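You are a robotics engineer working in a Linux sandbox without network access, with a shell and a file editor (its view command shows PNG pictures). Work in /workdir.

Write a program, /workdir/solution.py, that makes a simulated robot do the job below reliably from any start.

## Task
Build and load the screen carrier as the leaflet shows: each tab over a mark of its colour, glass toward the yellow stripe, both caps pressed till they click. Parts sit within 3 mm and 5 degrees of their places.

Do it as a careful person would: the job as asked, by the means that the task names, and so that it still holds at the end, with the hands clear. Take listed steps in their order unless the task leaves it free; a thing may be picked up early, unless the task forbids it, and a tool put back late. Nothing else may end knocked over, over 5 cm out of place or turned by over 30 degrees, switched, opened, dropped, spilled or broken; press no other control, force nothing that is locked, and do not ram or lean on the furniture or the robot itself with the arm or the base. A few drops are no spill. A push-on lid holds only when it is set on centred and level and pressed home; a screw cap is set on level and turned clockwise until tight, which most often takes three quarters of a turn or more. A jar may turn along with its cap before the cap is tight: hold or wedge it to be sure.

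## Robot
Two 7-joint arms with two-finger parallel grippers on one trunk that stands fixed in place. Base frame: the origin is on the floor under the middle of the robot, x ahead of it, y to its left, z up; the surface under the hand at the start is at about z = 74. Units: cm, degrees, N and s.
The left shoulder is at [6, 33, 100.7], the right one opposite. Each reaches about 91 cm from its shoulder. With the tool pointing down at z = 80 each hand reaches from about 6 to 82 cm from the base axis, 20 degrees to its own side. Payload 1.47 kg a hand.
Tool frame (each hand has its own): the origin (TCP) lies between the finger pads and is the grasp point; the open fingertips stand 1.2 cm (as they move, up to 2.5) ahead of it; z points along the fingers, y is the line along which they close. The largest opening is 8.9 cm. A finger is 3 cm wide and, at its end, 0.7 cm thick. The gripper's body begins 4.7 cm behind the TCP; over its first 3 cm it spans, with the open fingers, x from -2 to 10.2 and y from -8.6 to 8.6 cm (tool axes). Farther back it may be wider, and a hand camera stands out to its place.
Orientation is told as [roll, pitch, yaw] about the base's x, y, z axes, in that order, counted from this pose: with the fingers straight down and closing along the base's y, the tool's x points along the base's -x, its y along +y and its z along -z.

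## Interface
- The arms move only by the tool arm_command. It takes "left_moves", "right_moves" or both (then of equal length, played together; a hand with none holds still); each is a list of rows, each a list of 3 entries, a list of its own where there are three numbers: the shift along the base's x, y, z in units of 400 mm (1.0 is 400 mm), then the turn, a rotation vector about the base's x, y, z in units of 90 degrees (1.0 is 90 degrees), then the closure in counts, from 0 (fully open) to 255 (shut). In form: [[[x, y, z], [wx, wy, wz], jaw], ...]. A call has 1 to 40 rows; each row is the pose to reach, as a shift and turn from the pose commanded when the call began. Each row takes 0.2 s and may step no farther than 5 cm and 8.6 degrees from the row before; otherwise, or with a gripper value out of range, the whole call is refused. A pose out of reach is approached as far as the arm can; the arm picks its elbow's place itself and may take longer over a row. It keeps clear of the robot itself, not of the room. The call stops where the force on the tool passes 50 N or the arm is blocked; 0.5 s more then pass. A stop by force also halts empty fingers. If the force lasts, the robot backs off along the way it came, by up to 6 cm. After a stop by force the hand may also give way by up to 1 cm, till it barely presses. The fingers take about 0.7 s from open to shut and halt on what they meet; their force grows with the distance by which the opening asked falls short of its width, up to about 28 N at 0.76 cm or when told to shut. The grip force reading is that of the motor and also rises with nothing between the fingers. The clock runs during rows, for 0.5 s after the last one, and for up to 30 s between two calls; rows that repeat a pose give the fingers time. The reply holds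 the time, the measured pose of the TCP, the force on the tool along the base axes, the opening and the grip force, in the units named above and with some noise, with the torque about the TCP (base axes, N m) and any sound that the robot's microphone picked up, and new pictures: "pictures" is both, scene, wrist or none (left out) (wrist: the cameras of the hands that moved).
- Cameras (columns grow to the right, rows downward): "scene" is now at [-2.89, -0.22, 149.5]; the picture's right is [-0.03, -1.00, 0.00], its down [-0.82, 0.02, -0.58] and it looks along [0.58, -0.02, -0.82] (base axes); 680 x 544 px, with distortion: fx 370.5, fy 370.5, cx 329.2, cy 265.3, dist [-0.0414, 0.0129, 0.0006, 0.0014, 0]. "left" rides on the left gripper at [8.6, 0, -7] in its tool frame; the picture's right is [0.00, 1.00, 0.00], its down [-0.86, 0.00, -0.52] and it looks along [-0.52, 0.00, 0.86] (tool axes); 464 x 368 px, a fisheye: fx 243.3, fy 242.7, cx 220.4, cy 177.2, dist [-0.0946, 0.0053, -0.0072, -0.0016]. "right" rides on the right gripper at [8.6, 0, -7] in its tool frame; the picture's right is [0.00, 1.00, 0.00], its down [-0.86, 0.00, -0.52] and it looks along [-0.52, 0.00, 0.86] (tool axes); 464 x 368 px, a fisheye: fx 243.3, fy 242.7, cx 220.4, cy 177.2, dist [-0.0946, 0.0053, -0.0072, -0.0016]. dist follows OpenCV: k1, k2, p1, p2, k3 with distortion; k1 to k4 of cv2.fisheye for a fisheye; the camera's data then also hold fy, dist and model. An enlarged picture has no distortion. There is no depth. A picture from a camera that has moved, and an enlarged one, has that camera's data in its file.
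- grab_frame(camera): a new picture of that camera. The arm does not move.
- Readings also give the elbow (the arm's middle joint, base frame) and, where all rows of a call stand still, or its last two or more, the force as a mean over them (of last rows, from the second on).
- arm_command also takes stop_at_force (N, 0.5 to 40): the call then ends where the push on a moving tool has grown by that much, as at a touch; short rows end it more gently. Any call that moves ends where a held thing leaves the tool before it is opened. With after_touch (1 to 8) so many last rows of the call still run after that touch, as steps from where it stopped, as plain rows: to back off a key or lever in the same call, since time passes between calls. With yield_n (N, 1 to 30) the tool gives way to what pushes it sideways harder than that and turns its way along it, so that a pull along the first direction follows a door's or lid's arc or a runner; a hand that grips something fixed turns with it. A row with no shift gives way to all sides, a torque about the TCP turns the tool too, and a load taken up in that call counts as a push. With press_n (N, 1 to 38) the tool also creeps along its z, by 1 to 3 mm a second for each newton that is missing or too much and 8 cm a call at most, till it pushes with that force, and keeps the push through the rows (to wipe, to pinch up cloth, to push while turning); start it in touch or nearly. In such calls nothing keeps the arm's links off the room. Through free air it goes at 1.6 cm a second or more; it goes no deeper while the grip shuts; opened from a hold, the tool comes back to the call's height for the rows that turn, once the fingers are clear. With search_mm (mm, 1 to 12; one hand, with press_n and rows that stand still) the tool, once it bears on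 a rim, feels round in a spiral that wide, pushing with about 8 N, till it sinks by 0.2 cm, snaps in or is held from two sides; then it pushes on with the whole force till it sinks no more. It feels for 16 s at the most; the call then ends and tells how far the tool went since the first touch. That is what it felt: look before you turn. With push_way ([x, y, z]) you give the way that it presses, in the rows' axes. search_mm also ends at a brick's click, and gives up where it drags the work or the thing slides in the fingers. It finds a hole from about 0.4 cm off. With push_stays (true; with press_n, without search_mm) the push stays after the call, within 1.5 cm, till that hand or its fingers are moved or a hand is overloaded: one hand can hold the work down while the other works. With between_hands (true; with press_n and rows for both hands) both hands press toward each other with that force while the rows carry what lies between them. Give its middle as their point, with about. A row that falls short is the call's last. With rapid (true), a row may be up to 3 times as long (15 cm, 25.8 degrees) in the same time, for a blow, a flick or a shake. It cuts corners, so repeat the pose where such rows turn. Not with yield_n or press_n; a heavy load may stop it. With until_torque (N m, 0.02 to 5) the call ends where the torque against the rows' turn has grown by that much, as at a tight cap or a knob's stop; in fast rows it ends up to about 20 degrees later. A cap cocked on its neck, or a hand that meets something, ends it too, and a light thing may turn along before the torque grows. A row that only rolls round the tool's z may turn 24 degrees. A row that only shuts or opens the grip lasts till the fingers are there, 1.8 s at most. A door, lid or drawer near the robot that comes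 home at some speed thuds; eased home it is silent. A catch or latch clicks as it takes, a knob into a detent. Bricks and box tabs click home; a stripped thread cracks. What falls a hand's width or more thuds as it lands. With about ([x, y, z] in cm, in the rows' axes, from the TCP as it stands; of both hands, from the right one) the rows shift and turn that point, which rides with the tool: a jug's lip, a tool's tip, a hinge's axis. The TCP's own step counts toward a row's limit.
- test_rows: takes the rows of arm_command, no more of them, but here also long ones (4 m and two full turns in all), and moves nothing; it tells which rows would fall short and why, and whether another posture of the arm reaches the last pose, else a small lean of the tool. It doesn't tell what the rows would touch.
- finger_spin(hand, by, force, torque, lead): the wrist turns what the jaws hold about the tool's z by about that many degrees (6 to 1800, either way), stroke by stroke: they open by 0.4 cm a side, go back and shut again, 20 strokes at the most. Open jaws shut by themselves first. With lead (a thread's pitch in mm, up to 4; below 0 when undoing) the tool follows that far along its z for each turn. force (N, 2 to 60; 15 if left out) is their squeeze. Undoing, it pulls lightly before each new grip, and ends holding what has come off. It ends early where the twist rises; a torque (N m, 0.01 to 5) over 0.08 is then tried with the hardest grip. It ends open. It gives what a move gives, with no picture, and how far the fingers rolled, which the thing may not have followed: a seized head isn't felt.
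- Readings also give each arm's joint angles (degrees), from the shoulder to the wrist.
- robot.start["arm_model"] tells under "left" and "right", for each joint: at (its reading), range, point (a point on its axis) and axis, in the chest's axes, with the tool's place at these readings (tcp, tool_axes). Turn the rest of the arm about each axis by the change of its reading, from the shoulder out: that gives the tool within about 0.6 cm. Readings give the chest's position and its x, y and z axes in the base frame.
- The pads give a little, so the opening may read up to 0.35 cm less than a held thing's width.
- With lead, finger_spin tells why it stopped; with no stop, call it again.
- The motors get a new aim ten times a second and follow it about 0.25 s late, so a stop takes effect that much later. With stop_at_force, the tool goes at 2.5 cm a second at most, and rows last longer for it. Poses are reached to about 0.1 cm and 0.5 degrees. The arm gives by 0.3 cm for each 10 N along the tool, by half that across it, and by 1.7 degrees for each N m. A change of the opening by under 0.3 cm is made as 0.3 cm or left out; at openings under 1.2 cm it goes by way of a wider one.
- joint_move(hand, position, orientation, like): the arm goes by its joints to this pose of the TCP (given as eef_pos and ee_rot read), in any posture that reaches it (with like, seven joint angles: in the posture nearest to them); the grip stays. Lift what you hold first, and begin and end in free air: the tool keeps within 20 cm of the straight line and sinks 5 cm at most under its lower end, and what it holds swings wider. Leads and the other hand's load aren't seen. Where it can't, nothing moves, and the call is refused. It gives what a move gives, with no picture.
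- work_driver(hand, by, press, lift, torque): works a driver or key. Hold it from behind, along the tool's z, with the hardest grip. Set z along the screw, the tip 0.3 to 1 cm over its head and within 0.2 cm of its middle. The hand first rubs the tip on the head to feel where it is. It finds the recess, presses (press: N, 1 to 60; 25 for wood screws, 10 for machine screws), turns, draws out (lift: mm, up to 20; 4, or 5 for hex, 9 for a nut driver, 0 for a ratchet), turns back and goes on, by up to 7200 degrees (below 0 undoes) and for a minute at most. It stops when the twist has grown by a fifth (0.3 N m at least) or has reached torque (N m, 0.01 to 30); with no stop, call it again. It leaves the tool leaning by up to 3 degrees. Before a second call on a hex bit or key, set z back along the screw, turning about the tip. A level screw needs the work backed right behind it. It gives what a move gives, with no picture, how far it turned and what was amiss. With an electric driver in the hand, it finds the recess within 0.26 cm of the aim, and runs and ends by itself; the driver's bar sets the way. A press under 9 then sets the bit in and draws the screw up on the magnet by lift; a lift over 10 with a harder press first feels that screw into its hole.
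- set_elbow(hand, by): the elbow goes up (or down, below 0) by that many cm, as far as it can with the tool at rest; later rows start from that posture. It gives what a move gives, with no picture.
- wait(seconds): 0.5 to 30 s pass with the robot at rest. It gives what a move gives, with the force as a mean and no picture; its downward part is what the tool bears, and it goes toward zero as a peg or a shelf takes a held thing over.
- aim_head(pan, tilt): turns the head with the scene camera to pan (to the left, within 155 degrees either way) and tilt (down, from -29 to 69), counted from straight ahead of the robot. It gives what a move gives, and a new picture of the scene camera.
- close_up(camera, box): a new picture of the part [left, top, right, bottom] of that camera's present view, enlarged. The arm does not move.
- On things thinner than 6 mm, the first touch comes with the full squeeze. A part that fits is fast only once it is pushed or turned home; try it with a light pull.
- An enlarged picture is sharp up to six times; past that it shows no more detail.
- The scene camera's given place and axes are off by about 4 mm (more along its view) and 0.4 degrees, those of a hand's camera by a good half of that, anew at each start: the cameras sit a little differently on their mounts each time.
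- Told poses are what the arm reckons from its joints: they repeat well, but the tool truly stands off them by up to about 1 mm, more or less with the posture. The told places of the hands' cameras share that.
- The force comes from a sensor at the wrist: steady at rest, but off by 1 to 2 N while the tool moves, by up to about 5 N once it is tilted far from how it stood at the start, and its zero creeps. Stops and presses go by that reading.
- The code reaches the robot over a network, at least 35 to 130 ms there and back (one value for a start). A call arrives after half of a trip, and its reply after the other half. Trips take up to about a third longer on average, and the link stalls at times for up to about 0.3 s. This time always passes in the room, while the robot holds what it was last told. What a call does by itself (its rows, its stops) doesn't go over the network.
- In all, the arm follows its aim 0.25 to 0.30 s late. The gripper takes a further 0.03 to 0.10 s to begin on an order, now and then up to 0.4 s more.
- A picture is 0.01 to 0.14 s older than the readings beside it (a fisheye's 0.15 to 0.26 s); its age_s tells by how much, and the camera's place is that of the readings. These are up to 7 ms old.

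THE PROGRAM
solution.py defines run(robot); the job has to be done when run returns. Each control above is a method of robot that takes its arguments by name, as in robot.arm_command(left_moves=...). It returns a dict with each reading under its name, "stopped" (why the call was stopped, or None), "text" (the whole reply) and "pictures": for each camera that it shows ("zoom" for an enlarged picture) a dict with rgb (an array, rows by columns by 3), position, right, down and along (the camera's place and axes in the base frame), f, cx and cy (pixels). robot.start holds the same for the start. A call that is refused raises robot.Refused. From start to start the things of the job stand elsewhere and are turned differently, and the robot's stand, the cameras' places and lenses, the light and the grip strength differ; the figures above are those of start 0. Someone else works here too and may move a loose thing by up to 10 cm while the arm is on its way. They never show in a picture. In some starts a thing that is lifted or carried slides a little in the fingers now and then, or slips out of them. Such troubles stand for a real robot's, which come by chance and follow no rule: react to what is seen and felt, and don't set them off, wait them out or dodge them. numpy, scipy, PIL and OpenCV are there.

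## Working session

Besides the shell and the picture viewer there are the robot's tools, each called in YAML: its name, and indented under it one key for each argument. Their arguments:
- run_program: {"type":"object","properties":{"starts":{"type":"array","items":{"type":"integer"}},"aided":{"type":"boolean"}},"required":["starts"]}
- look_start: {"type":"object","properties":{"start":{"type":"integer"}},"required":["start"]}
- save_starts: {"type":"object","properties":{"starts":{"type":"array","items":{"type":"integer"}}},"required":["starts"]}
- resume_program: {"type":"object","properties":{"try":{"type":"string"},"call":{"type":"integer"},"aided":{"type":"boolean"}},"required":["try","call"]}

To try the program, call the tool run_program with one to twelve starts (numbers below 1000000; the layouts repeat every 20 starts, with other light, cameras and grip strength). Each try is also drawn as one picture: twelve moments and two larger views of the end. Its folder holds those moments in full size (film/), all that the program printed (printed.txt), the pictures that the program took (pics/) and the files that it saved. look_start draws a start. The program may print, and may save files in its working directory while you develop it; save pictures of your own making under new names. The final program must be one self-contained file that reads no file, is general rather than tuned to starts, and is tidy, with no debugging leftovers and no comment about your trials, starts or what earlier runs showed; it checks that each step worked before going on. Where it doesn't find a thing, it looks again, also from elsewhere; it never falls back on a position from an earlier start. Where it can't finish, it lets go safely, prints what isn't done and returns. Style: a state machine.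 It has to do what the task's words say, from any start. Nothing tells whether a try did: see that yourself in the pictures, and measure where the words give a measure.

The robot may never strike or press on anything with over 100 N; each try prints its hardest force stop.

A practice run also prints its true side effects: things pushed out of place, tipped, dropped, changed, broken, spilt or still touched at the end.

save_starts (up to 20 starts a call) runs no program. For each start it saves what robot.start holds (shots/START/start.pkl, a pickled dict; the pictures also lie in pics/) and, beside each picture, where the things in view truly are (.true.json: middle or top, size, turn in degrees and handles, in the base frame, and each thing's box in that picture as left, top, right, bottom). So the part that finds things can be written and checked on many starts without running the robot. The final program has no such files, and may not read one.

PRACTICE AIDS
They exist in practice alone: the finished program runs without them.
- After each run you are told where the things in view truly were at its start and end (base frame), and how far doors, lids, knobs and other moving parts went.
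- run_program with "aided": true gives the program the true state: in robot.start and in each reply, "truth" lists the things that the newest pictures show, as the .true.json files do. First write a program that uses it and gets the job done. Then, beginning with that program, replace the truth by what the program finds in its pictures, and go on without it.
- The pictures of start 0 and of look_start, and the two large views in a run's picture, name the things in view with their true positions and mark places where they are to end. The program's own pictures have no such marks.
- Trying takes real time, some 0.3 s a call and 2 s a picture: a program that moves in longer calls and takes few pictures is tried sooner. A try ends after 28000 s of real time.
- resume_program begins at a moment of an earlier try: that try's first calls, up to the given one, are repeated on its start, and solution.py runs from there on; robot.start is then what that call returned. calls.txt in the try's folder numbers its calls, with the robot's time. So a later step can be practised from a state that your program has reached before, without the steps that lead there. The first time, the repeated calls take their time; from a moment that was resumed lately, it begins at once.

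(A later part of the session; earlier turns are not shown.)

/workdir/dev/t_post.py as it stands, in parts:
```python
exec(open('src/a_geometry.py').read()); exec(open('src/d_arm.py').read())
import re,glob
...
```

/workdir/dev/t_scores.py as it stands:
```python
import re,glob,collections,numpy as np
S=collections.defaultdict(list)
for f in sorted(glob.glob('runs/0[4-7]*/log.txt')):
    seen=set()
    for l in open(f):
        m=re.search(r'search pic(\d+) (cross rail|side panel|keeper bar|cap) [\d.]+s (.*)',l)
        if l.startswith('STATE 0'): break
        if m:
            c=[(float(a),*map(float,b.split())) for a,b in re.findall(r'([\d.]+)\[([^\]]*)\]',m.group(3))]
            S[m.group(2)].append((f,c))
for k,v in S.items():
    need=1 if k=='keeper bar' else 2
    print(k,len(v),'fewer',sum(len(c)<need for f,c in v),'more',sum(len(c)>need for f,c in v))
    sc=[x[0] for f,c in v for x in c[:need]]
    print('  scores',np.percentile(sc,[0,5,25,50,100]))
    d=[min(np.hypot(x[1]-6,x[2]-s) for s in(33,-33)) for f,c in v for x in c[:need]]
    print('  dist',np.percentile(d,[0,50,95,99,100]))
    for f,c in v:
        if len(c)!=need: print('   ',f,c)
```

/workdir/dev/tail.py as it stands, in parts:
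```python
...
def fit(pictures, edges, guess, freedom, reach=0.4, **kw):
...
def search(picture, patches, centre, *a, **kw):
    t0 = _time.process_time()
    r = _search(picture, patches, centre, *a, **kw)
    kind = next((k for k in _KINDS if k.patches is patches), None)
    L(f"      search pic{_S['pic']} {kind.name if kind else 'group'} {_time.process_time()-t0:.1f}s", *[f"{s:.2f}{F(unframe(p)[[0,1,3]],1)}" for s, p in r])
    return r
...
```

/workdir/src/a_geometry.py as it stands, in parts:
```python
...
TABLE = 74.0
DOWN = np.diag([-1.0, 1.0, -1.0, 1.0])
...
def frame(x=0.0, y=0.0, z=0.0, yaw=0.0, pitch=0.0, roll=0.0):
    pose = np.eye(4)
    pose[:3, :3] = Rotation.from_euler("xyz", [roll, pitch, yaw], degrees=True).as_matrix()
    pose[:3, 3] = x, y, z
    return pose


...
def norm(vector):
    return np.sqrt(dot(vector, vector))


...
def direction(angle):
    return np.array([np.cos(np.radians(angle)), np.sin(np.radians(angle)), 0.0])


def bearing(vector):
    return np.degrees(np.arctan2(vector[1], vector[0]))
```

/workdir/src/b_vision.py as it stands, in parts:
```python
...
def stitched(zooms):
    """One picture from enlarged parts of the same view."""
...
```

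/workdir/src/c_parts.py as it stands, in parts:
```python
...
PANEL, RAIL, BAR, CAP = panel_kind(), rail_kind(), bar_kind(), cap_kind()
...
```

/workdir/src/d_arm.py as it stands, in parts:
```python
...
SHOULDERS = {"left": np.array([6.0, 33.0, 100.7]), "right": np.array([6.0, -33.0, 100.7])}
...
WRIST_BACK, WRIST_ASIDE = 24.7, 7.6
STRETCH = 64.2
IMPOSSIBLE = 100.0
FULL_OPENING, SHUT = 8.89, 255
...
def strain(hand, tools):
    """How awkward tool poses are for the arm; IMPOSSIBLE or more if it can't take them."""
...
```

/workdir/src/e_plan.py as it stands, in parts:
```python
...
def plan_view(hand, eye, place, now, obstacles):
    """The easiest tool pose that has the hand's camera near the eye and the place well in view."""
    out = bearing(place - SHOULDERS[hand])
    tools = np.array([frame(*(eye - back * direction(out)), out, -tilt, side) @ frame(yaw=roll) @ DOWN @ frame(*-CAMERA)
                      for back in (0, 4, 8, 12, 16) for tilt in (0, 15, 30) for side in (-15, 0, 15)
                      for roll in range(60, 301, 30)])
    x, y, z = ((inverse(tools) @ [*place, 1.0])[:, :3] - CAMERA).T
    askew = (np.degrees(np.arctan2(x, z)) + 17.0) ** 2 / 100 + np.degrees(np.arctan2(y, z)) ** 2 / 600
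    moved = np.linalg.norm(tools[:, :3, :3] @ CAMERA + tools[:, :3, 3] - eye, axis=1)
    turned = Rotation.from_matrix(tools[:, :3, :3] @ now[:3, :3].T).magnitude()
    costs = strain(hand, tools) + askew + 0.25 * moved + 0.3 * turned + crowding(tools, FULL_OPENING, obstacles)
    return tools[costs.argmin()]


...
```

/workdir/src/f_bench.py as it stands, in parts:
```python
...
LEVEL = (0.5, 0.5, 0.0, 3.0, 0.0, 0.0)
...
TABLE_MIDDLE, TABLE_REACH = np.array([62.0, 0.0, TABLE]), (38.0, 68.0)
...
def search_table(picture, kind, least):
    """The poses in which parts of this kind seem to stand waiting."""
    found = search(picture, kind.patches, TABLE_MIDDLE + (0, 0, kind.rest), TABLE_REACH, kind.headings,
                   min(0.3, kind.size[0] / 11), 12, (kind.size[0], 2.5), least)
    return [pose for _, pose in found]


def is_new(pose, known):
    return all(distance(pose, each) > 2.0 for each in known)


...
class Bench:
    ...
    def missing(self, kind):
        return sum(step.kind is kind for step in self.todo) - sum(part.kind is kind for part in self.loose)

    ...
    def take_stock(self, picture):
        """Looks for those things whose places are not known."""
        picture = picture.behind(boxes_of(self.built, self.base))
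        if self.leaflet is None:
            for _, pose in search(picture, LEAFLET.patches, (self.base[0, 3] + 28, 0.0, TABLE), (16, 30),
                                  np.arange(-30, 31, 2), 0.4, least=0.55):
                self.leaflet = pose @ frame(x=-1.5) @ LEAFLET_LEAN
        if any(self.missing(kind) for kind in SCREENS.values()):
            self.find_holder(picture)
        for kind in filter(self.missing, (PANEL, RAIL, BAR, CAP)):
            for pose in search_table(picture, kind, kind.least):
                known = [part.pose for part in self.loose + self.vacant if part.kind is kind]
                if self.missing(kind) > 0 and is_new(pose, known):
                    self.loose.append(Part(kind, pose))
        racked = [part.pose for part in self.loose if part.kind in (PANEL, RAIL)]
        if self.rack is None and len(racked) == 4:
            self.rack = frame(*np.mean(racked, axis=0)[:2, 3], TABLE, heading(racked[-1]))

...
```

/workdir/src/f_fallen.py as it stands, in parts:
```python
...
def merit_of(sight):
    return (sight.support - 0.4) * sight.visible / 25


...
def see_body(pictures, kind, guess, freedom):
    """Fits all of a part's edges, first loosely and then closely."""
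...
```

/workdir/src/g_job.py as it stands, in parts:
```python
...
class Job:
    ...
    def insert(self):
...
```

```bash
cd /workdir; python3 dev/t_scores.py | cut -c1-200 | sed -n '/^keeper/,$p' | cut -c1-160 | head -70; cat src/f_fallen.py | sed -n 1,218p
```

```text
keeper bar 106 fewer 0 more 0
  scores [0.97 0.98 0.99 1.01 1.05]
  dist [38.97088657 59.3412167  70.52575351 72.20644016 72.20644016]
cap 124 fewer 26 more 8
  scores [0.69   0.9605 1.04   1.04   1.05  ]
  dist [34.20409332 56.03320444 83.2389332  85.80713472 85.83891891]
    runs/040_start72/log.txt [(1.04, 66.2, -29.2, 0.0)]
    runs/042_start74/log.txt [(1.04, 55.8, -42.2, 0.0), (0.84, 65.8, -45.8, 0.0), (0.72, 82.0, 1.6, 0.0), (0.7, 42.0, -0.2, 0.0), (0.7, 83.0, 23.8, 0.0), (0.69,
    runs/042_start74/log.txt [(1.04, 55.8, -42.2, 0.0), (0.92, 65.8, -44.6, 0.0), (0.73, 42.0, -4.8, 0.0), (0.72, 82.0, 1.6, 0.0), (0.72, 42.0, 0.0, 0.0), (0.69
    runs/042_start74/log.txt [(1.04, 55.8, -42.2, 0.0), (1.03, 72.2, -43.6, 0.0), (0.73, 42.0, 0.0, 0.0), (0.71, 82.0, 1.6, 0.0), (0.71, 42.0, -4.8, 0.0), (0.7,
    runs/042_start74/log.txt [(1.05, 72.3, -43.8, -3.2)]
    runs/043_start102/log.txt [(1.04, 48.0, -32.6, 0.0)]
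    runs/043_start107/log.txt [(1.04, 80.2, -28.8, 0.0)]
    runs/044_start112/log.txt [(1.04, 66.2, -29.2, 0.0)]
    runs/047_start112/log.txt [(1.05, 66.3, -29.4, 0.0)]
    runs/047_start112/log.txt [(1.03, 87.4, -15.6, 0.0), (0.69, 87.6, 30.6, 0.0), (0.65, 90.0, 5.0, 0.0), (0.64, 46.8, 25.2, 0.0), (0.63, 90.4, -3.4, 0.0), (0.6
    runs/047_start112/log.txt [(1.03, 87.4, -15.6, 0.0), (0.69, 87.6, 30.6, 0.0), (0.65, 90.0, 5.0, 0.0), (0.65, 46.8, 25.2, 0.0), (0.64, 47.0, -18.2, 0.0), (0.
    runs/047_start112/log.txt [(1.03, 87.4, -15.6, 0.0), (0.69, 87.6, 30.6, 0.0), (0.65, 46.8, 25.2, 0.0), (0.65, 90.0, 5.0, 0.0), (0.63, 47.0, -18.2, 0.0), (0.
    runs/047_start112/log.txt [(1.03, 87.4, -15.6, 0.0), (0.69, 87.6, 30.6, 0.0), (0.66, 46.8, 25.2, 0.0), (0.65, 90.0, 5.0, 0.0), (0.65, 47.0, -18.2, 0.0), (0.
    runs/047_start112/log.txt [(1.03, 87.4, -15.6, 0.0), (0.69, 87.6, 30.6, 0.0), (0.66, 46.8, 25.2, 0.0), (0.65, 90.0, 5.0, 0.0), (0.64, 47.0, -18.2, 0.0), (0.
    runs/048_start112/log.txt [(1.05, 66.3, -29.5, 0.0)]
    runs/048_start112/log.txt [(1.05, 87.6, -15.6, 0.0)]
    runs/049_start111/log.txt [(1.05, 73.4, -45.1, 0.0)]
    runs/049_start111/log.txt [(0.97, 52.8, -32.6, 0.0)]
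    runs/049_start111/log.txt [(0.76, 52.9, -32.7, 0.0)]
    runs/050_start1002/log.txt [(1.04, 48.2, -32.6, 0.0)]
    runs/050_start1007/log.txt [(1.04, 80.4, -28.6, 0.0)]
    runs/052_start1012/log.txt [(1.04, 66.0, -29.2, 0.0)]
    runs/053_start1022/log.txt [(1.04, 47.8, -32.6, 0.0)]
    runs/053_start1027/log.txt [(1.04, 80.4, -28.8, 0.0)]
    runs/054_start1026/log.txt [(1.05, 53.9, -57.9, 0.0)]
    runs/054_start1026/log.txt [(1.05, 45.4, -27.7, 0.0)]
    runs/055_start1032/log.txt [(1.04, 66.2, -29.2, 0.0)]
    runs/055_start1042/log.txt [(1.04, 48.0, -32.6, 0.0)]
    runs/061_start1047/log.txt [(1.04, 80.2, -28.8, 0.0)]
    runs/061_start1052/log.txt [(1.04, 66.4, -29.6, 0.0)]
    runs/063_start1052/log.txt [(1.04, 66.4, -29.6, 0.0)]
    runs/066_start1072/log.txt [(1.04, 66.4, -29.4, 0.0)]
    runs/068_start1092/log.txt [(1.03, 66.2, -29.4, 0.0)]
    runs/071_start2007/log.txt [(1.04, 80.2, -28.6, 0.0)]
# ---------------------------------------------------------------- finding a part that has fallen

ANY_WAY = (0.5, 0.5, 0.5, 3.0, 3.0, 6.0)


def telling(skin):
    """The skin with its areas weighted: a small patch of a strong colour tells more than a dull face."""
    skin = skin.copy()
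    for tint in np.unique(skin[:, 7]):
        own = skin[:, 7] == tint
        skin[own, 6] *= (1.0 if tint < len(HUES) else 0.35) / np.sqrt(skin[own, 6].sum())
    return skin


def thinned(skin, count, random):
    picks = random.choice(len(skin), count, p=skin[:, 6] / skin[:, 6].sum())
    return np.c_[skin[picks, :6], np.full(count, skin[:, 6].sum() / count), skin[picks, 7]]


def hot_spots(clues, tint, near, reach):
    """The points in space that several pictures show in this colour though nothing known is there."""
    axes = [np.arange(near[k] - reach, near[k] + reach, 0.6) for k in (0, 1)] + [np.arange(0.2, 15, 0.6) + TABLE]
    grid = np.stack(np.meshgrid(*axes), -1).reshape(-1, 3)
    votes = sum(each.gain(grid, tint) for each in clues)
    return grid[votes > max(0.7, 0.6 * votes.max())]


def about(pivots, turns):
    return stacked(turns, pivots - (turns @ pivots[..., None])[..., 0])


def agreement(clues, kind, poses, count, strictness, random):
    """How well the pictures bear out each pose, judged by so many samples of the part's skin and edges."""
    patches, edges = thinned(telling(kind.skin), count, random), random.choice(kind.contour, count)
    return sum(each.colours(poses, patches, strictness) + 0.03 * len(kind.contour) * each.lines(poses, edges)
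               for each in clues)


def candidates(clues, kind, expected, reach, random):
    """Poses that explain the new colours in the pictures."""
    skin, poses = kind.skin, list(expected)
    for tint in {skin[-1, 7], skin[:, 7].min()}:
        spots = hot_spots(clues, int(tint), expected[0][:3, 3], reach)
        if len(spots):
            tumbles = Rotation.from_euler("xyz", random.normal(0, (100, 30, 35), (8000, 3)), degrees=True)
            turns = expected[0][:3, :3] @ tumbles.as_matrix()
            points = random.choice(skin[skin[:, 7] == tint, :3], len(turns))
            seeds = stacked(turns, random.choice(spots, len(turns)) - (turns @ points[..., None])[..., 0])
            ranks = np.argsort(-agreement(clues, kind, seeds, 60, 0.2, random))
            poses += list(seeds[ranks[:40 if tint == skin[-1, 7] else 15]])
    return improved(clues, kind, poses, random)


def improved(clues, kind, poses, random):
    """The poses to which ever finer guesses lead from these, the best first."""
    marks = kind.skin[kind.skin[:, 7] == kind.skin[-1, 7], :3]
    quarter_turns = Rotation.create_group("O").as_matrix()
    for progress in np.linspace(0.0, 1.0, 24):
        count = 1500 // len(poses)
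        sizes = 0.1 ** progress * random.uniform(0.0, 1.0, (len(poses) * count, 1))
        sizes[::count] = 0.0
        turns = Rotation.from_rotvec(random.normal(0, (30, 15, 15), (len(sizes), 3)) * sizes, degrees=True)
        moves = about(random.choice(marks, len(sizes)), turns.as_matrix())
        moves[:, :3, 3] += random.normal(0, 1.0, (len(sizes), 3)) * sizes
        moves[1::count] = about(marks.mean(axis=0), random.choice(quarter_turns, len(poses)))
        guesses = np.repeat(poses, count, axis=0) @ moves
        scores = agreement(clues, kind, guesses, int(100 + 150 * progress), 0.2 + 0.5 * progress, random)
        scores, guesses = scores.reshape(-1, count), guesses.reshape(-1, count, 4, 4)
        poses, scores = guesses[np.arange(len(poses)), scores.argmax(axis=1)], scores.max(axis=1)
        poses = distinct(poses[np.argsort(-scores)], kind, 0.8)[:int(60 - 50 * progress)]
    return poses


def mismatch(kind, one, other):
    """How far a part's corners lie apart between two poses, at the most."""
    return norm(corners_of([(one, *kind.boxes[0])]) - corners_of([(other, *kind.boxes[0])])).max()


def distinct(poses, kind, apart):
    kept = []
    for pose in poses:
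        if all(mismatch(kind, pose, other) > apart for other in kept):
            kept.append(pose)
    return kept


def flipped(kind, pose):
    """The poses in which a part fills the same room."""
    middle = frame(z=-kind.size[2] / 2)
    return [pose @ middle @ frame(0, 0, 0, *turn) @ inverse(middle) for turn in np.eye(4, 3, -1) * 180]


def on_table(kind, pose):
    """The nearest pose in which a long part lies on the table with one of its long faces."""
    middle = frame(z=-kind.size[2] / 2)
    x, y, _, yaw, _, roll = unframe(pose @ middle)
    quarters = round(roll / 90)
    return frame(x, y, TABLE + kind.size[2 - quarters % 2] / 2, yaw, 0.0, 90 * quarters) @ inverse(middle)


def merit_of(sight):
    return (sight.support - 0.4) * sight.visible / 25


def turn_between(one, other):
    return np.degrees(Rotation.from_matrix(one[:3, :3].T @ other[:3, :3]).magnitude())


def see_body(pictures, kind, guess, freedom):
    """Fits all of a part's edges, first loosely and then closely."""
    for reach in (0.6, 0.3):
        hidden = [picture.behind(boxes_of([Part(kind, guess)])) for picture in pictures]
        sight = fit(hidden, kind.contour, guess, 2 * reach * np.array(freedom), reach)
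        guess = sight.pose
    return sight


def locate(pictures, kind, expected, things, random, reach=24.0):
    """The likeliest fit of a part that is none of the known things, or None.

    expected holds poses that it may have, the one in which it was last seen first.
    """
    clues = [Clues(picture, blocks_of(things)) for picture in pictures]
    pictures = [picture.behind(boxes_of(things)) for picture in pictures]

    def likeliest(guesses):
        sights = [see_body(pictures, kind, guess, ANY_WAY) for guess in guesses]
        twins = [pose for thing in things if thing.kind.size == kind.size for pose in flipped(kind, thing.pose)]
        sights = [sight for sight in sights if all(mismatch(kind, sight.pose, twin) > 1.2 for twin in twins)]
        return max(sights, default=None, key=lambda sight: (
            merit_of(sight) - turn_between(sight.pose, expected[0]) / 150
            + sum(each.colours(sight.pose[None], telling(kind.skin), 0.5)[0] for each in clues)))

    sight = likeliest(candidates(clues, kind, expected, reach, random) + expected)
    sight = sight and likeliest([sight.pose, on_table(kind, sight.pose)])
    return likeliest(flipped(kind, sight.pose)) if sight and not kind.is_screen else sight


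def spot(picture, kind, expected, things, searched, random):
    """Roughly where a picture of the whole table shows the part, or else where it was last seen."""
    if kind is not CAP:
        sight = locate([picture], kind, expected, things, random, 60.0)
        return sight.pose if sight else expected[0]
    known = [thing.pose for thing in things if thing.kind is CAP]
    paper = boxes_of(thing for thing in things if thing.kind is LEAFLET)    # is as white as a cap
    poses = [pose for pose in search_table(picture.behind(boxes_of(things)), CAP, 0.55) if is_new(pose, known)]
    return min(poses + expected[:1],
               key=lambda pose: (not is_new(pose, searched), overlap(boxes_of([Part(CAP, pose)]), paper, 3.0) > 0))


def laid_flat(kind, pose):
    """A part that lies on its side, but for a little, is taken to lie quite so."""
    _, width, height = kind.size
    lean = (np.degrees(np.arctan2(pose[2, 2], pose[2, 1])) + 90.0) % 180.0 - 90.0
    middle = frame(z=-height / 2)
    if kind is not CAP and mismatch(kind, pose, on_table(kind, pose)) < 0.8:
        return on_table(kind, pose)
    if abs(np.radians(lean)) * height < width < height:
        return pose @ middle @ frame(roll=lean) @ inverse(middle)
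    return pose


def stands_free(part, things):
    """Whether a part stands upright on the table, with room round it."""
    upright = part.pose[2, 2] > 0.9 and abs(part.pose[2, 3] - TABLE - part.kind.rest) < 0.6
    return upright and not overlap(boxes_of([part]), boxes_of(each for each in things if each.kind is not GROUND), 3.0)


def pinched(kind, held, span):
    """The pose nearest to this one in the tool's frame at which fingers that close on the span hold the part."""
    middle = frame(z=-kind.size[2] / 2)
    centre = held @ middle
    across = centre[:3, 1 if span == kind.size[1] else 2]
    turn = Rotation.align_vectors([(0.0, np.sign(across[1]), 0.0)], [across])[0].as_matrix()
    centre = about(np.array([0.0, 0.0, 1.0]), turn[None])[0] @ centre
    centre[1, 3] = 0.0
    return centre @ inverse(middle)


def clues_in_hand(picture, tool, span, things):
    """What a picture shows beyond the hand and the known things, all in the tool's frame."""
    picture.pose = inverse(tool) @ picture.pose
    known = [(inverse(tool) @ pose, *rest) for pose, *rest in blocks_of(things)]
    hand = hand_boxes(np.eye(4), span)
    clues = Clues(picture, known + [(pose, "black", low, high) for pose, low, high in hand])
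    clues.picture = picture.behind(hand)
    return clues


def see_in_hand(clues, load):
    """The fit of a part that may have slid and turned between the fingers; one for each flip."""
    kind = load.kind

    def refined(pose):
        for reach in (0.6, 0.3):
            hidden = clues.picture.behind(boxes_of([Part(kind, pose)]))
            sight = fit([hidden], moved_edges(kind.contour, pose), np.eye(4), (0.5, 0.05, 0.5, 0.3, 3.0, 0.3), reach)
            sight.pose = pose = sight.pose @ pose
        return sight

    shifts = itertools.product(np.arange(-2.4, 2.5, 0.4), np.arange(-2.4, 2.5, 0.4), range(-30, 31, 3))
    slides = np.array([frame(x, 0.0, z + 1.5, pitch=pitch) @ frame(z=-1.5) for x, z, pitch in shifts])
    scores = agreement([clues], kind, slides @ load.pose, 200, 0.7, np.random.default_rng(0))
    sights = [refined(pose @ frame(x=along)) for pose in (load.pose, slides[scores.argmax()] @ load.pose)
              for along in (0.0, -0.8, 0.8)]
    best = max(sights, key=lambda sight: sight.support + 0.04 * (sight is sights[0]))
    return [best, *map(refined, flipped(kind, best.pose)[1:] if kind in (PANEL, RAIL) else [])]


def see_wedged(clues, load, random):
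    """The pose of a part that may be wedged askew between the fingers, from two views."""
    turns = Rotation.from_rotvec(random.normal(0, 25, (8000, 3)), degrees=True)
    seeds = about(np.array([0.0, 0.0, 1.5]), turns.as_matrix()) @ load.pose
    ranks = np.argsort(-agreement(clues, load.kind, seeds, 100, 0.7, random))
    pairs = [[see_body([each.picture], load.kind, pose, (0.3, 0.3, 0.3, 1.0, 1.0, 2.0)) for each in clues]
             for pose in improved(clues, load.kind, seeds[ranks[:40]], random)]
    first, second = max(pairs, key=lambda pair: min(sight.support for sight in pair))
    return halfway(first.pose, second.pose)
```

```bash
cd /workdir; cat dev/mod.py dev/t_far.py; sed -n 1,133p src/b_vision.py; sed -n 176,327p src/b_vision.py
```

```text
import glob
exec(''.join(open(f).read() for f in sorted(glob.glob('/workdir/src/[a-f]_*.py'))))
import sys, glob, pickle, re; sys.path.insert(0,'/workdir/dev')
from mod import *
import mod
KINDS={k.name:k for k in [BASE, HOLDER, PANEL, RAIL, BAR, CAP, *SCREENS.values(), RACK, LEAFLET]}
class U(pickle.Unpickler):
    def persistent_load(self, p): return KINDS[p[1]] if p[0] == "kind" else Part(KINDS[p[1]], p[2])
for d in sorted(glob.glob('runs/05[02]_start10*')):
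    b=U(open(d+'/state0.pkl','rb')).load()['bench']
    line=next(l for l in open(d+'/log.txt') if 'cameras' in l); x,y,z,yaw=map(float,line.split('[')[-1].split()[:4])
    parts=[p for p in b['loose'] if p.kind is PANEL]
    out=[]
    for dx in (0,5,10):
        base=frame(x+dx,y,74,yaw)
        seats=[Part(PANEL,base@s.pose) for s in b['todo'] if s.kind is PANEL]
        out.append(' '.join(f"{p.cost:6.1f}{p.hand[0]}" for *_,p in plan_kind(parts,seats)))
    print(d[-4:],f"{x:.0f} {y:4.0f} {yaw:5.0f} rack {parts[0].pose[0,3]:.0f} {parts[0].pose[1,3]:4.0f}",' | '.join(out))
# ---------------------------------------------------------------- pictures

HUES = {"red": (358, 9), "orange": (18, 10), "yellow": (49, 13), "green": (136, 30),
        "blue": (219, 14), "purple": (269, 20)}
CONTRASTS = {"red": (1, -0.6, -0.4), "orange": (1, 0, -0.9), "yellow": (0.5, 0.5, -0.7),
             "green": (-0.7, 1, -0.3), "blue": (-0.7, 0, 1), "purple": (0.3, -1, 0.8),
             "black": (-1, -1, -1), "white": (1, 1, 1), "plain": (1, 1, 1), "grey": (0, 0, 0), "any": (0, 0, 0)}


def ramp(values, low, high):
    return np.clip((values - low) / (high - low), 0.0, 1.0)


def lookup(image, pixels):
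    """The image's values at these fractional pixels (an array of rows of pixels)."""
    pixels = pixels.astype(np.float32)
    return cv2.remap(image, pixels[..., 0], pixels[..., 1], cv2.INTER_LINEAR,
                     borderMode=cv2.BORDER_REPLICATE)


def pierce(eye, rays, pose, low, high):
    """How far from the eye each ray enters the box; infinite if it misses."""
    start, rays = carry(inverse(pose), eye), rays @ pose[:3, :3] + 1e-9
    near, far = (low - start) / rays, (high - start) / rays
    enter, leave = np.minimum(near, far).max(-1), np.maximum(near, far).min(-1)
    return np.where((enter < leave) & (leave > 0), enter, np.inf)


class Picture:
    """A fisheye or undistorted picture, with the camera's pose and the boxes that block its view."""

    def __init__(self, data, correction=np.eye(4)):
        self.rgb = data["rgb"].astype(np.float32)
        self.focal = np.array([data["f"], data.get("fy", data["f"])])
        self.centre = np.array([data["cx"], data["cy"]])
        self.fisheye = data["dist"] if data.get("model") == "fisheye" else None
        told = np.eye(4)
        told[:3] = np.array([data[key] for key in ("right", "down", "along", "position")]).T
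        self.pose = told @ correction
        self.blockers = []
        self.tints = {}

    def behind(self, boxes):
        """The same picture, with these further boxes known to block the view."""
        picture = copy.copy(self)
        picture.blockers = self.blockers + boxes
        return picture

    def project(self, points, pose=None):
        x, y, z = np.moveaxis(carry(inverse(self.pose if pose is None else pose), points), -1, 0)
        radius = np.sqrt(x * x + y * y) + 1e-9
        scale = 1 / np.maximum(z, 1e-3) if self.fisheye is None else self.bent(np.arctan2(radius, z)) / radius
        return np.stack([x * scale * self.focal[0] + self.centre[0], y * scale * self.focal[1] + self.centre[1]], -1)

    def bent(self, angle):
        return angle * np.polyval([*self.fisheye[::-1], 1.0], angle * angle)

    def rays(self, pixels):
        flat = (pixels - self.centre) / self.focal
        radius, angles = np.linalg.norm(flat, axis=-1, keepdims=True), np.linspace(0.0, 1.1, 200)
        angle = np.arctan(radius) if self.fisheye is None else np.interp(radius, self.bent(angles), angles)
        return np.concatenate([unit(flat) * np.sin(angle), np.cos(angle)], axis=-1) @ self.pose[:3, :3].T

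    def sees(self, points):
        eye, pixels = self.pose[:3, 3], self.project(points)
        rays, depth = unit(points - eye), np.linalg.norm(points - eye, axis=-1)
        seen = np.all((pixels > 3) & (pixels < np.array(self.rgb.shape[1::-1]) - 4), axis=-1)
        if self.fisheye is not None:
            seen &= rays @ self.pose[:3, 2] > np.cos(np.radians(54.0))
        for blocker in self.blockers:
            seen &= pierce(eye, rays, *blocker) > depth - 0.3
        return seen

    def tint(self, name):
        """For each pixel, from 0 to 1, how much it has of this colour."""
        if name not in self.tints:
            smooth = cv2.GaussianBlur(self.rgb, (0, 0), 0.8)
            hue, saturation, value = cv2.split(cv2.cvtColor(smooth / 255, cv2.COLOR_RGB2HSV))
            if name in HUES:
                middle, width = HUES[name]
                tint = (ramp(np.abs(wrap(hue - middle)), 1.6 * width, width)
                        * ramp(saturation, 0.28, 0.42) * ramp(saturation * value, 0.04, 0.08))
            elif name == "plain":
                tint = ramp(sum(map(self.tint, ("table", *HUES))), 1.0, 0.0)
            elif name == "black":
                tint = self.tint("dim") * self.tint("plain")
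            else:
                tint = self.neutral_tint(name, smooth + 1, (saturation < 0.35) & (value > 0.25))
            self.tints[name] = tint.astype(np.float32)
        return self.tints[name]

    @staticmethod
    def neutral_tint(name, rgb, pale):
        """Greys are told apart by how their brightness and blueness differ from the table's."""
        logs = np.log(rgb)
        bright = logs.mean(-1)
        blue = cv2.GaussianBlur(logs[..., 2] - logs[..., :2].mean(-1), (0, 0), 1.0)
        table = pale & (blue < np.percentile(blue[pale], 15) + 0.04)
        blue = blue - np.median(blue[table])
        table = pale & (np.abs(blue) < 0.05)
        level = np.median(bright[table])
        table &= bright > level - 0.55
        nearby = cv2.GaussianBlur(np.float32(table), (0, 0), 25) + 1e-3
        bright = bright - level - cv2.GaussianBlur(np.float32(table * (bright - level)), (0, 0), 25) / nearby
        return {"table": ramp(np.abs(blue), 0.11, 0.06) * ramp(np.abs(bright + 0.1), 0.45, 0.3),
                "grey": ramp(np.abs(blue - 0.2), 0.13, 0.08) * ramp(np.abs(bright + 0.15), 0.55, 0.4),
                "white": ramp(bright, 0.07, 0.17),
                "dim": ramp(bright, -0.15, -0.4),
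                "dark": ramp(bright, -0.4, -0.65)}[name]


def stitched(zooms):
    """One picture from enlarged parts of the same view."""
    focal = zooms[0]["f"]
    spans = [(-np.array([zoom["cx"], zoom["cy"]]) * focal / zoom["f"],
              np.array(zoom["rgb"].shape[1::-1]) * focal / zoom["f"]) for zoom in zooms]
    first = np.min([corner for corner, _ in spans], axis=0)
    width, height = (np.max([corner + size for corner, size in spans], axis=0) - first).astype(int)
    rgb = np.zeros((height, width, 3), np.uint8)
    for zoom, (corner, _) in zip(zooms, spans):
        placement = np.c_[np.eye(2) * focal / zoom["f"], corner - first]
        cv2.warpAffine(zoom["rgb"], placement, (width, height), rgb, borderMode=cv2.BORDER_TRANSPARENT)
    return Picture({**zooms[0], "rgb": rgb, "cx": -first[0], "cy": -first[1]})


# ---------------------------------------------------------------- searching by colour

def patch(tint, weight, xs, ys, zs):
    """Points that should show this colour (weight over 0) or should not (under 0)."""
    points = np.array(list(itertools.product(*map(np.atleast_1d, (xs, ys, zs)))), float)
    return tint, weight / len(points), points


                                np.arange(-width / 2, width / 2, 0.05), [0.0]), -1)[:, :, 0]

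    def sharpness(turn):
        points = carry(pose @ frame(yaw=turn), grid)
        steps = np.diff(lookup(picture.rgb, picture.project(points)).sum(-1), axis=0)
        return np.sum(np.mean(steps * picture.sees(points)[1:], axis=1) ** 2)

    return pose @ frame(yaw=max(turns, key=sharpness))


# ---------------------------------------------------------------- fitting edges

def edge(start, end, contrast, wall=True, spacing=0.4, normal=(0, 0, 1)):
    """Samples of an edge that has its face on the left, seen against the face's normal.

    Each row holds a point, the edge's direction, the way out of the face, the normal, the colour by
    which the face differs from what lies beyond, and whether a wall falls away from the edge.
    """
    start, end = np.array(start, float), np.array(end, float)
    count = max(2, int(np.linalg.norm(end - start) / spacing))
    along = unit(end - start)
    rest = [*along, *unit(np.cross(along, normal)), *normal, *unit(CONTRASTS[contrast]), wall]
    return np.array([[*(start + (end - start) * (k + 0.5) / count), *rest] for k in range(count)])


def outline(corners, contrast, **options):
    return np.vstack([edge(start, end, contrast, **options)
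                      for start, end in zip(corners, [*corners[1:], corners[0]])])


def rectangle(x, y, z, length, width):
    return [(x + i * length / 2, y + j * width / 2, z) for i, j in ((-1, -1), (1, -1), (1, 1), (-1, 1))]


def circle(x, y, z, radius, sides=12):
    return [np.array([x, y, z]) + direction(360 * k / sides) * radius * 1.015 for k in range(sides)]


def moved_edges(edges, pose):
    vectors = edges[:, 3:12].reshape(-1, 3, 3) @ pose[:3, :3].T
    return np.c_[carry(pose, edges[:, :3]), vectors.reshape(-1, 9), edges[:, 12:]]


@dataclass
class Matches:
    """Edge points of a model, and the lines in a picture on which they were found."""
    picture: Picture
    points: np.ndarray
    pixels: np.ndarray
    normals: np.ndarray
    expected: int

    def misses(self, pose, camera=None):
        return np.sum((self.picture.project(carry(pose, self.points), camera) - self.pixels)
                      * self.normals, axis=1)


def clean(edges, eye):
    """Which edge points have their face toward the eye, and no wall in sight to be taken for them."""
    sight = edges[:, :3] - eye
    return (dot(sight, edges[:, 9:12]) < 0) & (dot(sight, edges[:, 6:9]) * edges[:, 15] >= 0)


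def match_edges(picture, edges, pose, reach):
    """Looks for each visible edge point within reach (cm) of where the pose puts it."""
    placed = moved_edges(edges, pose)
    usable = clean(placed, picture.pose[:3, 3]) & picture.sees(placed[:, :3])
    edges, placed = edges[usable], placed[usable]
    if not len(edges):
        return Matches(picture, np.zeros((0, 3)), np.zeros((0, 2)), np.zeros((0, 2)), 0)
    pixels = picture.project(placed[:, :3])
    tangents = unit(picture.project(placed[:, :3] + 0.01 * placed[:, 3:6]) - pixels)
    normals = tangents[:, ::-1] * (1, -1)
    outward = picture.project(placed[:, :3] + 0.01 * placed[:, 6:9]) - pixels
    normals *= np.sign(np.sum(normals * outward, axis=1, keepdims=True))
    span = np.maximum(2.5, reach * picture.focal[0] / norm(placed[:, :3] - picture.pose[:3, 3]))[:, None]
    offsets = np.arange(-np.ceil(span.max()) - 2, np.ceil(span.max()) + 2.1, 0.5)
    lines = pixels[:, None] + offsets[:, None] * normals[:, None]
    profile = sum(lookup(picture.rgb, lines + k * tangents[:, None]) for k in (-1, 0, 1)) / 3
    slope = -2 * ndimage.gaussian_filter1d(profile, 1.5, axis=1, order=1)
    contrast = placed[:, None, 12:15]
    strength = np.where(contrast.any(axis=2), np.sum(slope * contrast, axis=2), np.linalg.norm(slope, axis=2))
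    peaks = (strength == ndimage.maximum_filter1d(strength, 3, axis=1)) & (np.abs(offsets) <= span)
    merit = peaks * (strength > 2.5) * np.sqrt(np.abs(strength)) * np.exp(-(offsets / span) ** 2)
    rows = np.flatnonzero(merit.max(axis=1) > 0)
    at = merit[rows].argmax(axis=1)
    before, top, after = (strength[rows, at + k] for k in (-1, 0, 1))
    found = offsets[at] + 0.25 * (after - before) / np.maximum(2 * top - before - after, 1e-6)
    return Matches(picture, edges[rows, :3], pixels[rows] + found[:, None] * normals[rows],
                   normals[rows], len(edges))


def adjust(misses, values, freedom, softness):
    """Robust least squares. freedom says how far each value may stray from zero."""
    freedom = np.array(freedom, float)
    free = np.flatnonzero(freedom)
    values = np.array(values, float)
    for _ in range(3):
        now = misses(values)
        slopes = np.array([(misses(values + 1e-3 * np.eye(len(values))[k]) - now) / 1e-3 for k in free]).T
        step = np.zeros(len(free))
        for _ in range(6):
            weighted = slopes.T / (1 + ((now + slopes @ step) / softness) ** 2) ** 2 / softness ** 2
            step = -np.linalg.solve(weighted @ slopes + np.diag(freedom[free] ** -2),
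                                    weighted @ now + values[free] / freedom[free] ** 2)
        values[free] += step
    return values


@dataclass
class Fit:
    pose: np.ndarray
    support: float      # the share of the visible edge points that were found in their places
    visible: int
    matches: list


def fit(pictures, edges, guess, freedom, reach=0.4):
    """Moves the pose until the edges lie on those of the pictures.

    freedom holds the leeway for x, y, z, yaw, pitch and roll in the thing's own frame.
    """
    def misses(values):
        return np.concatenate([each.misses(guess @ frame(*values)) for each in matches])

    values = np.zeros(6)
    for share in (1.0, 1.0, 0.5, 0.25, 0.1, 0.1):
        matches = [match_edges(picture, edges, guess @ frame(*values), reach * share) for picture in pictures]
        visible = sum(each.expected for each in matches)
        if len(misses(values)) < 8:
            return Fit(guess, 0.0, visible, matches)
        values = adjust(misses, values, freedom, max(0.8, 1.5 * np.percentile(np.abs(misses(values)), 75)))
    return Fit(guess @ frame(*values), np.sum(np.abs(misses(values)) < 1.0) / visible, visible, matches)


def hand_eye(views, guess):
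    """The true pose of a level thing and the camera's correction, from its matches in several views.

    Returns None if the views do not agree.
    """
    def misses(values):
        return np.concatenate([view.misses(guess @ frame(*values[6:]), view.picture.pose @ frame(*values[:6]))
                               for view in views])

    values = np.zeros(12)
    for softness in (5.0, 0.8):
        values = adjust(misses, values, (0.3, 0.3, 0.3, 0.35, 0.35, 0.35, 0.5, 0.5, 0, 3.0, 0, 0), softness)
    if np.percentile(np.abs(misses(values)), 80) > 1.0:
        return None
    return guess @ frame(*values[6:]), frame(*values[:6])
```

```bash
cd /workdir; cat > dev/t_stock.py <<'E'
"""Candidates for rails and panels in the saved overviews, with their edge support."""
import sys, glob, json, re; sys.path.insert(0,'/workdir/dev')
from mod import *
from PIL import Image
def load(f):
    d=json.load(open(f[:-4]+'.json'))
    d['rgb']=np.array(Image.open(f).convert('RGB'))
    return d
def overview(run):
    z=sorted(glob.glob(run+'/pics/*_zoom.png'))
    return stitched([load(f) for f in z[3:6]])
if __name__=='__main__':
    for run in sorted(glob.glob(sys.argv[1])):
        try: pic=overview(run)
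        except Exception as e: print(run,e); continue
        out=[]
        for kind in (RAIL,):
            found = search(pic, kind.patches, TABLE_MIDDLE + (0, 0, kind.rest), TABLE_REACH, kind.headings,
                   min(0.3, kind.size[0] / 11), 12, (kind.size[0], 2.5), kind.least)
            for s,pose in found:
                a=fit([pic],kind.edges,pose,LEVEL,0.5); b=see_body([pic],kind,pose,(0.5,0.5,0.3,2,0.3,0.3))
                out.append(f"{'R' if pose[1,3]>0 else 'x'} {s:.2f}/{a.support:.2f}/{b.support:.2f}")
        print(run[-9:],' | '.join(out))
E
cat runs/071_start2007/pics/048_zoom.json; echo; python3 dev/t_stock.py 'runs/07[01]*'; python3 dev/t_stock.py 'runs/05[0-2]_*'
```

```text
{"position": [-2.24, 0.02, 150.38], "right": [0.0026, -1.0, 0.0], "down": [-0.7441, -0.0019, -0.6681], "along": [0.6681, 0.0017, -0.7441], "f": 869.6, "cx": 801.7, "cy": 237.4, "age_s": 0.023}
start2000 R 0.72/0.93/0.84 | R 0.70/0.96/0.94
start2001 R 0.76/0.96/0.89 | R 0.75/0.95/0.82 | x 0.56/0.23/0.36 | x 0.55/0.12/0.31
start2002 R 0.68/0.95/0.54 | R 0.67/0.93/0.65 | x 0.64/0.35/0.32 | x 0.55/0.21/0.35
start2003 R 0.79/0.98/0.69 | R 0.77/0.96/0.88 | x 0.55/0.18/0.25
start2004 R 0.70/0.95/0.71 | R 0.69/0.96/0.70 | x 0.57/0.19/0.32
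start2005 R 0.77/0.98/0.69 | R 0.77/1.00/0.91 | x 0.57/0.44/0.31 | x 0.56/0.37/0.31
start2006 R 0.75/0.93/0.82 | R 0.73/0.95/0.93
start2007 R 0.65/0.96/0.68 | R 0.64/0.95/0.85 | x 0.64/0.33/0.22
start2008 R 0.76/0.95/0.55 | R 0.75/0.95/0.54
start2009 R 0.75/0.93/0.51 | R 0.75/0.96/0.47 | x 0.62/0.28/0.32 | x 0.56/0.00/0.13
start2007 R 0.65/0.95/0.69 | R 0.64/0.95/0.83 | x 0.64/0.33/0.23
start1000 R 0.76/0.98/0.76 | R 0.75/0.93/0.93 | x 0.56/0.00/0.08 | x 0.55/0.16/0.22 | x 0.55/0.25/0.36
start1001 R 0.76/0.96/0.91 | R 0.75/0.96/0.81 | x 0.57/0.23/0.31
start1002 R 0.67/0.95/0.62 | x 0.65/0.37/0.24 | R 0.65/0.95/0.52 | x 0.56/0.39/0.31
start1003 R 0.78/0.98/0.80 | R 0.73/0.96/0.94
start1004 R 0.64/0.95/0.73 | R 0.62/0.95/0.68 | x 0.56/0.12/0.28 | x 0.55/0.19/0.14 | x 0.55/0.16/0.18
start1005 R 0.71/0.98/0.75 | R 0.70/0.79/0.93 | x 0.57/0.26/0.30
start1006 R 0.76/0.96/0.95 | R 0.74/0.93/0.93
start1007 R 0.77/0.95/0.75 | R 0.74/0.96/0.79 | x 0.62/0.35/0.33 | x 0.55/0.16/0.29
start1008 R 0.76/0.96/0.55 | R 0.76/0.96/0.57
start1009 R 0.73/0.95/0.53 | R 0.71/0.95/0.60 | x 0.61/0.32/0.23 | x 0.55/0.25/0.32
runs/051_start1000 list index out of range
start1010 R 0.67/0.93/0.59 | R 0.65/0.93/0.69 | x 0.62/0.46/0.28
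start1011 R 0.76/0.98/0.68 | R 0.74/0.96/0.66 | x 0.56/0.28/0.36
start1012 R 0.70/0.95/0.51 | R 0.67/0.95/0.52 | x 0.59/0.42/0.39
start1013 R 0.85/0.93/0.89 | R 0.80/0.95/0.95 | x 0.60/0.00/0.25 | x 0.56/0.12/0.22 | x 0.56/0.00/0.07 | x 0.55/0.00/0.11 | x 0.55/0.23/0.19
start1014 R 0.70/0.95/0.63 | R 0.67/0.95/0.57 | x 0.55/0.32/0.33
start1015 R 0.74/0.95/0.52 | R 0.73/0.96/0.54 | x 0.60/0.30/0.23 | x 0.56/0.21/0.09
start1016 R 0.71/0.95/0.67 | R 0.67/0.98/0.67
start1017 R 0.69/0.95/0.64 | R 0.68/0.95/0.59 | x 0.58/0.30/0.34 | x 0.55/0.19/0.24
start1018 R 0.69/0.96/0.52 | R 0.67/0.95/0.54 | x 0.64/0.33/0.17 | x 0.58/0.30/0.13 | x 0.57/0.30/0.47
start1019 R 0.69/0.95/0.53 | R 0.67/0.95/0.56 | x 0.59/0.47/0.19 | x 0.56/0.21/0.31
```

```bash
cd /workdir; cat > dev/t_stock2.py <<'E'
import sys; sys.path.insert(0,'/workdir/dev')
from t_stock import *
import collections
R=collections.defaultdict(list)
for run in sorted(sum((glob.glob(g) for g in sys.argv[1:]),[])):
    try: pic=overview(run)
    except Exception as e: continue
    out=[]
    for kind in (PANEL,RAIL,BAR,CAP):
        for pose in search_table(pic,kind,kind.least):
            a=fit([pic],kind.edges,pose,LEVEL,0.5)
            R[kind.name].append((round(a.support,2),run[-4:],pose[:2,3].round(0).tolist()))
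for k,v in R.items():
    v.sort()
    if k=='cross rail':
        print('false',[x for x in v if x[2][1]<0][-6:]); v=[x for x in v if x[2][1]>0]
    print(k,len(v),v[:8])
E
python3 dev/t_stock2.py 'runs/07[01]*' 'runs/05[0-5]_*' 'runs/06[1-8]_*' 'runs/04[0-4]*'
```

```text
side panel 224 [(np.float64(0.08), '1088', [65.0, 29.0]), (np.float64(0.08), 'rt88', [64.0, 28.0]), (np.float64(0.09), '1008', [65.0, 28.0]), (np.float64(0.1), '1048', [64.0, 28.0]), (np.float64(0.1), 't108', [64.0, 28.0]), (np.float64(0.14), '1019', [63.0, 27.0]), (np.float64(0.15), '1068', [63.0, 28.0]), (np.float64(0.16), '1048', [64.0, 28.0])]
false [(np.float64(0.49), 't110', [99.0, -68.0]), (np.float64(0.81), 'rt74', [73.0, -2.0]), (np.float64(0.83), 'rt74', [53.0, -5.0]), (np.float64(0.94), 'rt77', [100.0, -68.0]), (np.float64(0.94), 'rt77', [100.0, -68.0]), (np.float64(0.96), '1037', [100.0, -67.0])]
cross rail 228 [(np.float64(0.79), '1005', [60.0, 16.0]), (np.float64(0.79), '1027', [65.0, 30.0]), (np.float64(0.79), '1027', [66.0, 26.0]), (np.float64(0.84), 't103', [56.0, 6.0]), (np.float64(0.91), '1050', [70.0, 19.0]), (np.float64(0.91), '1050', [70.0, 19.0]), (np.float64(0.91), '1054', [65.0, 16.0]), (np.float64(0.91), '1090', [71.0, 19.0])]
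keeper bar 114 [(np.float64(0.82), '1096', [72.0, 30.0]), (np.float64(0.82), 't110', [63.0, 41.0]), (np.float64(0.83), '1014', [59.0, 42.0]), (np.float64(0.83), '1022', [76.0, 56.0]), (np.float64(0.83), '1032', [66.0, 56.0]), (np.float64(0.83), '2000', [56.0, 37.0]), (np.float64(0.84), '1013', [44.0, 40.0]), (np.float64(0.84), '1052', [66.0, 56.0])]
cap 213 [(np.float64(0.69), 'rt74', [65.0, -45.0]), (np.float64(0.81), '1039', [50.0, -37.0]), (np.float64(0.84), '1096', [69.0, -43.0]), (np.float64(0.84), 't106', [54.0, -57.0]), (np.float64(0.84), 't109', [52.0, -36.0]), (np.float64(0.84), 't113', [47.0, -44.0]), (np.float64(0.88), '1013', [46.0, -45.0]), (np.float64(0.88), '1023', [45.0, -40.0])]
```

```bash
cd /workdir; cat > dev/t_stock2.py <<'E'
import sys; sys.path.insert(0,'/workdir/dev')
from t_stock import *
import collections
v=[]
for run in sorted(sum((glob.glob(g) for g in sys.argv[1:]),[])):
    try: pic=overview(run)
    except Exception as e: continue
    for pose in search_table(pic,RAIL,RAIL.least):
        a=fit([pic],RAIL.edges,pose,LEVEL,0.5)
        v.append((round(float(merit_of(a)),2),round(float(a.support),2),a.visible,run[-4:],pose[:2,3].round(0).tolist()))
v.sort()
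print('false',*[x for x in v if x[4][0]>80][-12:],sep='\n')
print('real',*[x for x in v if x[4][0]<=80][:12],sep='\n')
E
python3 dev/t_stock2.py 'runs/07[01]*' 'runs/05[0-5]_*' 'runs/06[1-8]_*' 'runs/04[0-4]*'
```

```text
false
(0.17, 0.47, 57, '1032', [99.0, -57.0])
(0.17, 0.47, 57, '1039', [94.0, -67.0])
(0.17, 0.47, 57, '1068', [98.0, -68.0])
(0.17, 0.47, 57, 't114', [95.0, -68.0])
(0.17, 0.47, 57, 't119', [94.0, -68.0])
(0.21, 0.49, 57, '1048', [100.0, -68.0])
(0.21, 0.49, 57, '1088', [100.0, -67.0])
(0.21, 0.49, 57, '1092', [99.0, -57.0])
(0.21, 0.49, 57, 't110', [99.0, -68.0])
(1.06, 0.94, 49, 'rt77', [100.0, -68.0])
(1.06, 0.94, 49, 'rt77', [100.0, -68.0])
(1.19, 0.96, 53, '1037', [100.0, -67.0])
real
(0.89, 0.79, 57, '1005', [60.0, 16.0])
(0.89, 0.79, 57, '1027', [65.0, 30.0])
(0.89, 0.79, 57, '1027', [66.0, 26.0])
(1.01, 0.84, 57, 't103', [56.0, 6.0])
(1.06, 0.81, 64, 'rt74', [73.0, -2.0])
(1.1, 0.83, 64, 'rt74', [53.0, -5.0])
(1.17, 0.91, 57, '1050', [70.0, 19.0])
(1.17, 0.91, 57, '1050', [70.0, 19.0])
(1.17, 0.91, 57, '1054', [65.0, 16.0])
(1.17, 0.91, 57, '1090', [71.0, 19.0])
(1.17, 0.91, 57, 'rt70', [71.0, 19.0])
(1.17, 0.91, 57, 't106', [49.0, 10.0])
```

```bash
cd /workdir; cp -r src backup/src_ctx15a; cat dev/ed.py; python3 - <<'E'
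import sys; sys.path.insert(0,'dev')
def sub(f,a,b):
    s=open(f).read(); assert s.count(a)==1,(f,a,s.count(a)); open(f,'w').write(s.replace(a,b))
sub('src/d_arm.py',"STRETCH = 64.2\n","STRETCH, REACH = 64.2, 91.0     # from the shoulder to the wrist, and to the tool\n")
sub('src/f_bench.py','''def is_new(pose, known):''','''def is_rail(picture, pose):
    """Other things are orange too, but a rail shows its edges and stands within reach."""
    near = any(norm(pose[:3, 3] - shoulder) < REACH for shoulder in SHOULDERS.values())
    return near and fit([picture], RAIL.edges, pose, LEVEL, 0.5).support > 0.6


def is_new(pose, known):''')
sub('src/f_bench.py','''                if self.missing(kind) > 0 and is_new(pose, known):
''','''                if self.missing(kind) > 0 and is_new(pose, known) and (kind is not RAIL or is_rail(picture, pose)):
''')
sub('src/e_plan.py','''for back in (0, 4, 8, 12, 16) for tilt''','''for back in (0, 4, 8, 12, 16, 24, 34, 46) for tilt''')
E
grep -n "REACH\b" src/*.py; awk 'length>120' src/*.py; cat > dev/t_view.py <<'E'
import sys; sys.path.insert(0,'/workdir/dev')
from mod import *
worst=0
for x in (30,36,45,60,80,90,100):
  for y in (-68,-50,-33,-10,0,20,45,68):
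    place=np.array([x,y,TABLE+3.0]); hand=min(SHOULDERS,key=lambda h:norm(SHOULDERS[h]-place)); bad=[]
    for scale in (0.55,1.0):
      for side in range(0,360,45):
        eye = place + scale * (15.0 * direction(bearing(place - SHOULDERS[hand]) + side) + (0.0, 0.0, 26.0))
        t=plan_view(hand,eye,place,frame(36,57,102,220)@DOWN,[])
        if strain(hand,t)>=IMPOSSIBLE: bad.append((scale,side))
    if bad: print(x,y,bad)
print('done')
E
python3 dev/t_view.py
```

```text
def sub(f,a,b,n=1):
    f=f if '/' in f else next(__import__('glob').iglob(f'/workdir/src/{f}*'))
    s=open(f).read(); assert s.count(a)>=1,(f,a); open(f,'w').write(s.replace(a,b) if n==0 else s.replace(a,b,n))
def between(f,a,b,new):
    f=f if '/' in f else next(__import__('glob').iglob(f'/workdir/src/{f}*'))
    s=open(f).read(); i=s.index(a); j=s.index(b,i) if b else len(s); open(f,'w').write(s[:i]+new+s[j:])
src/d_arm.py:6:STRETCH, REACH = 64.2, 91.0     # from the shoulder to the wrist, and to the tool
src/f_bench.py:5:TABLE_MIDDLE, TABLE_REACH = np.array([62.0, 0.0, TABLE]), (38.0, 68.0)
src/f_bench.py:20:    found = search(picture, kind.patches, TABLE_MIDDLE + (0, 0, kind.rest), TABLE_REACH, kind.headings,
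src/f_bench.py:27:    near = any(norm(pose[:3, 3] - shoulder) < REACH for shoulder in SHOULDERS.values())
src/f_bench.py:138:        for _, pose in search(picture, patches, TABLE_MIDDLE, TABLE_REACH, np.arange(0, 360, 2), 0.3, 4, (8, 8), 0.1):
done
```

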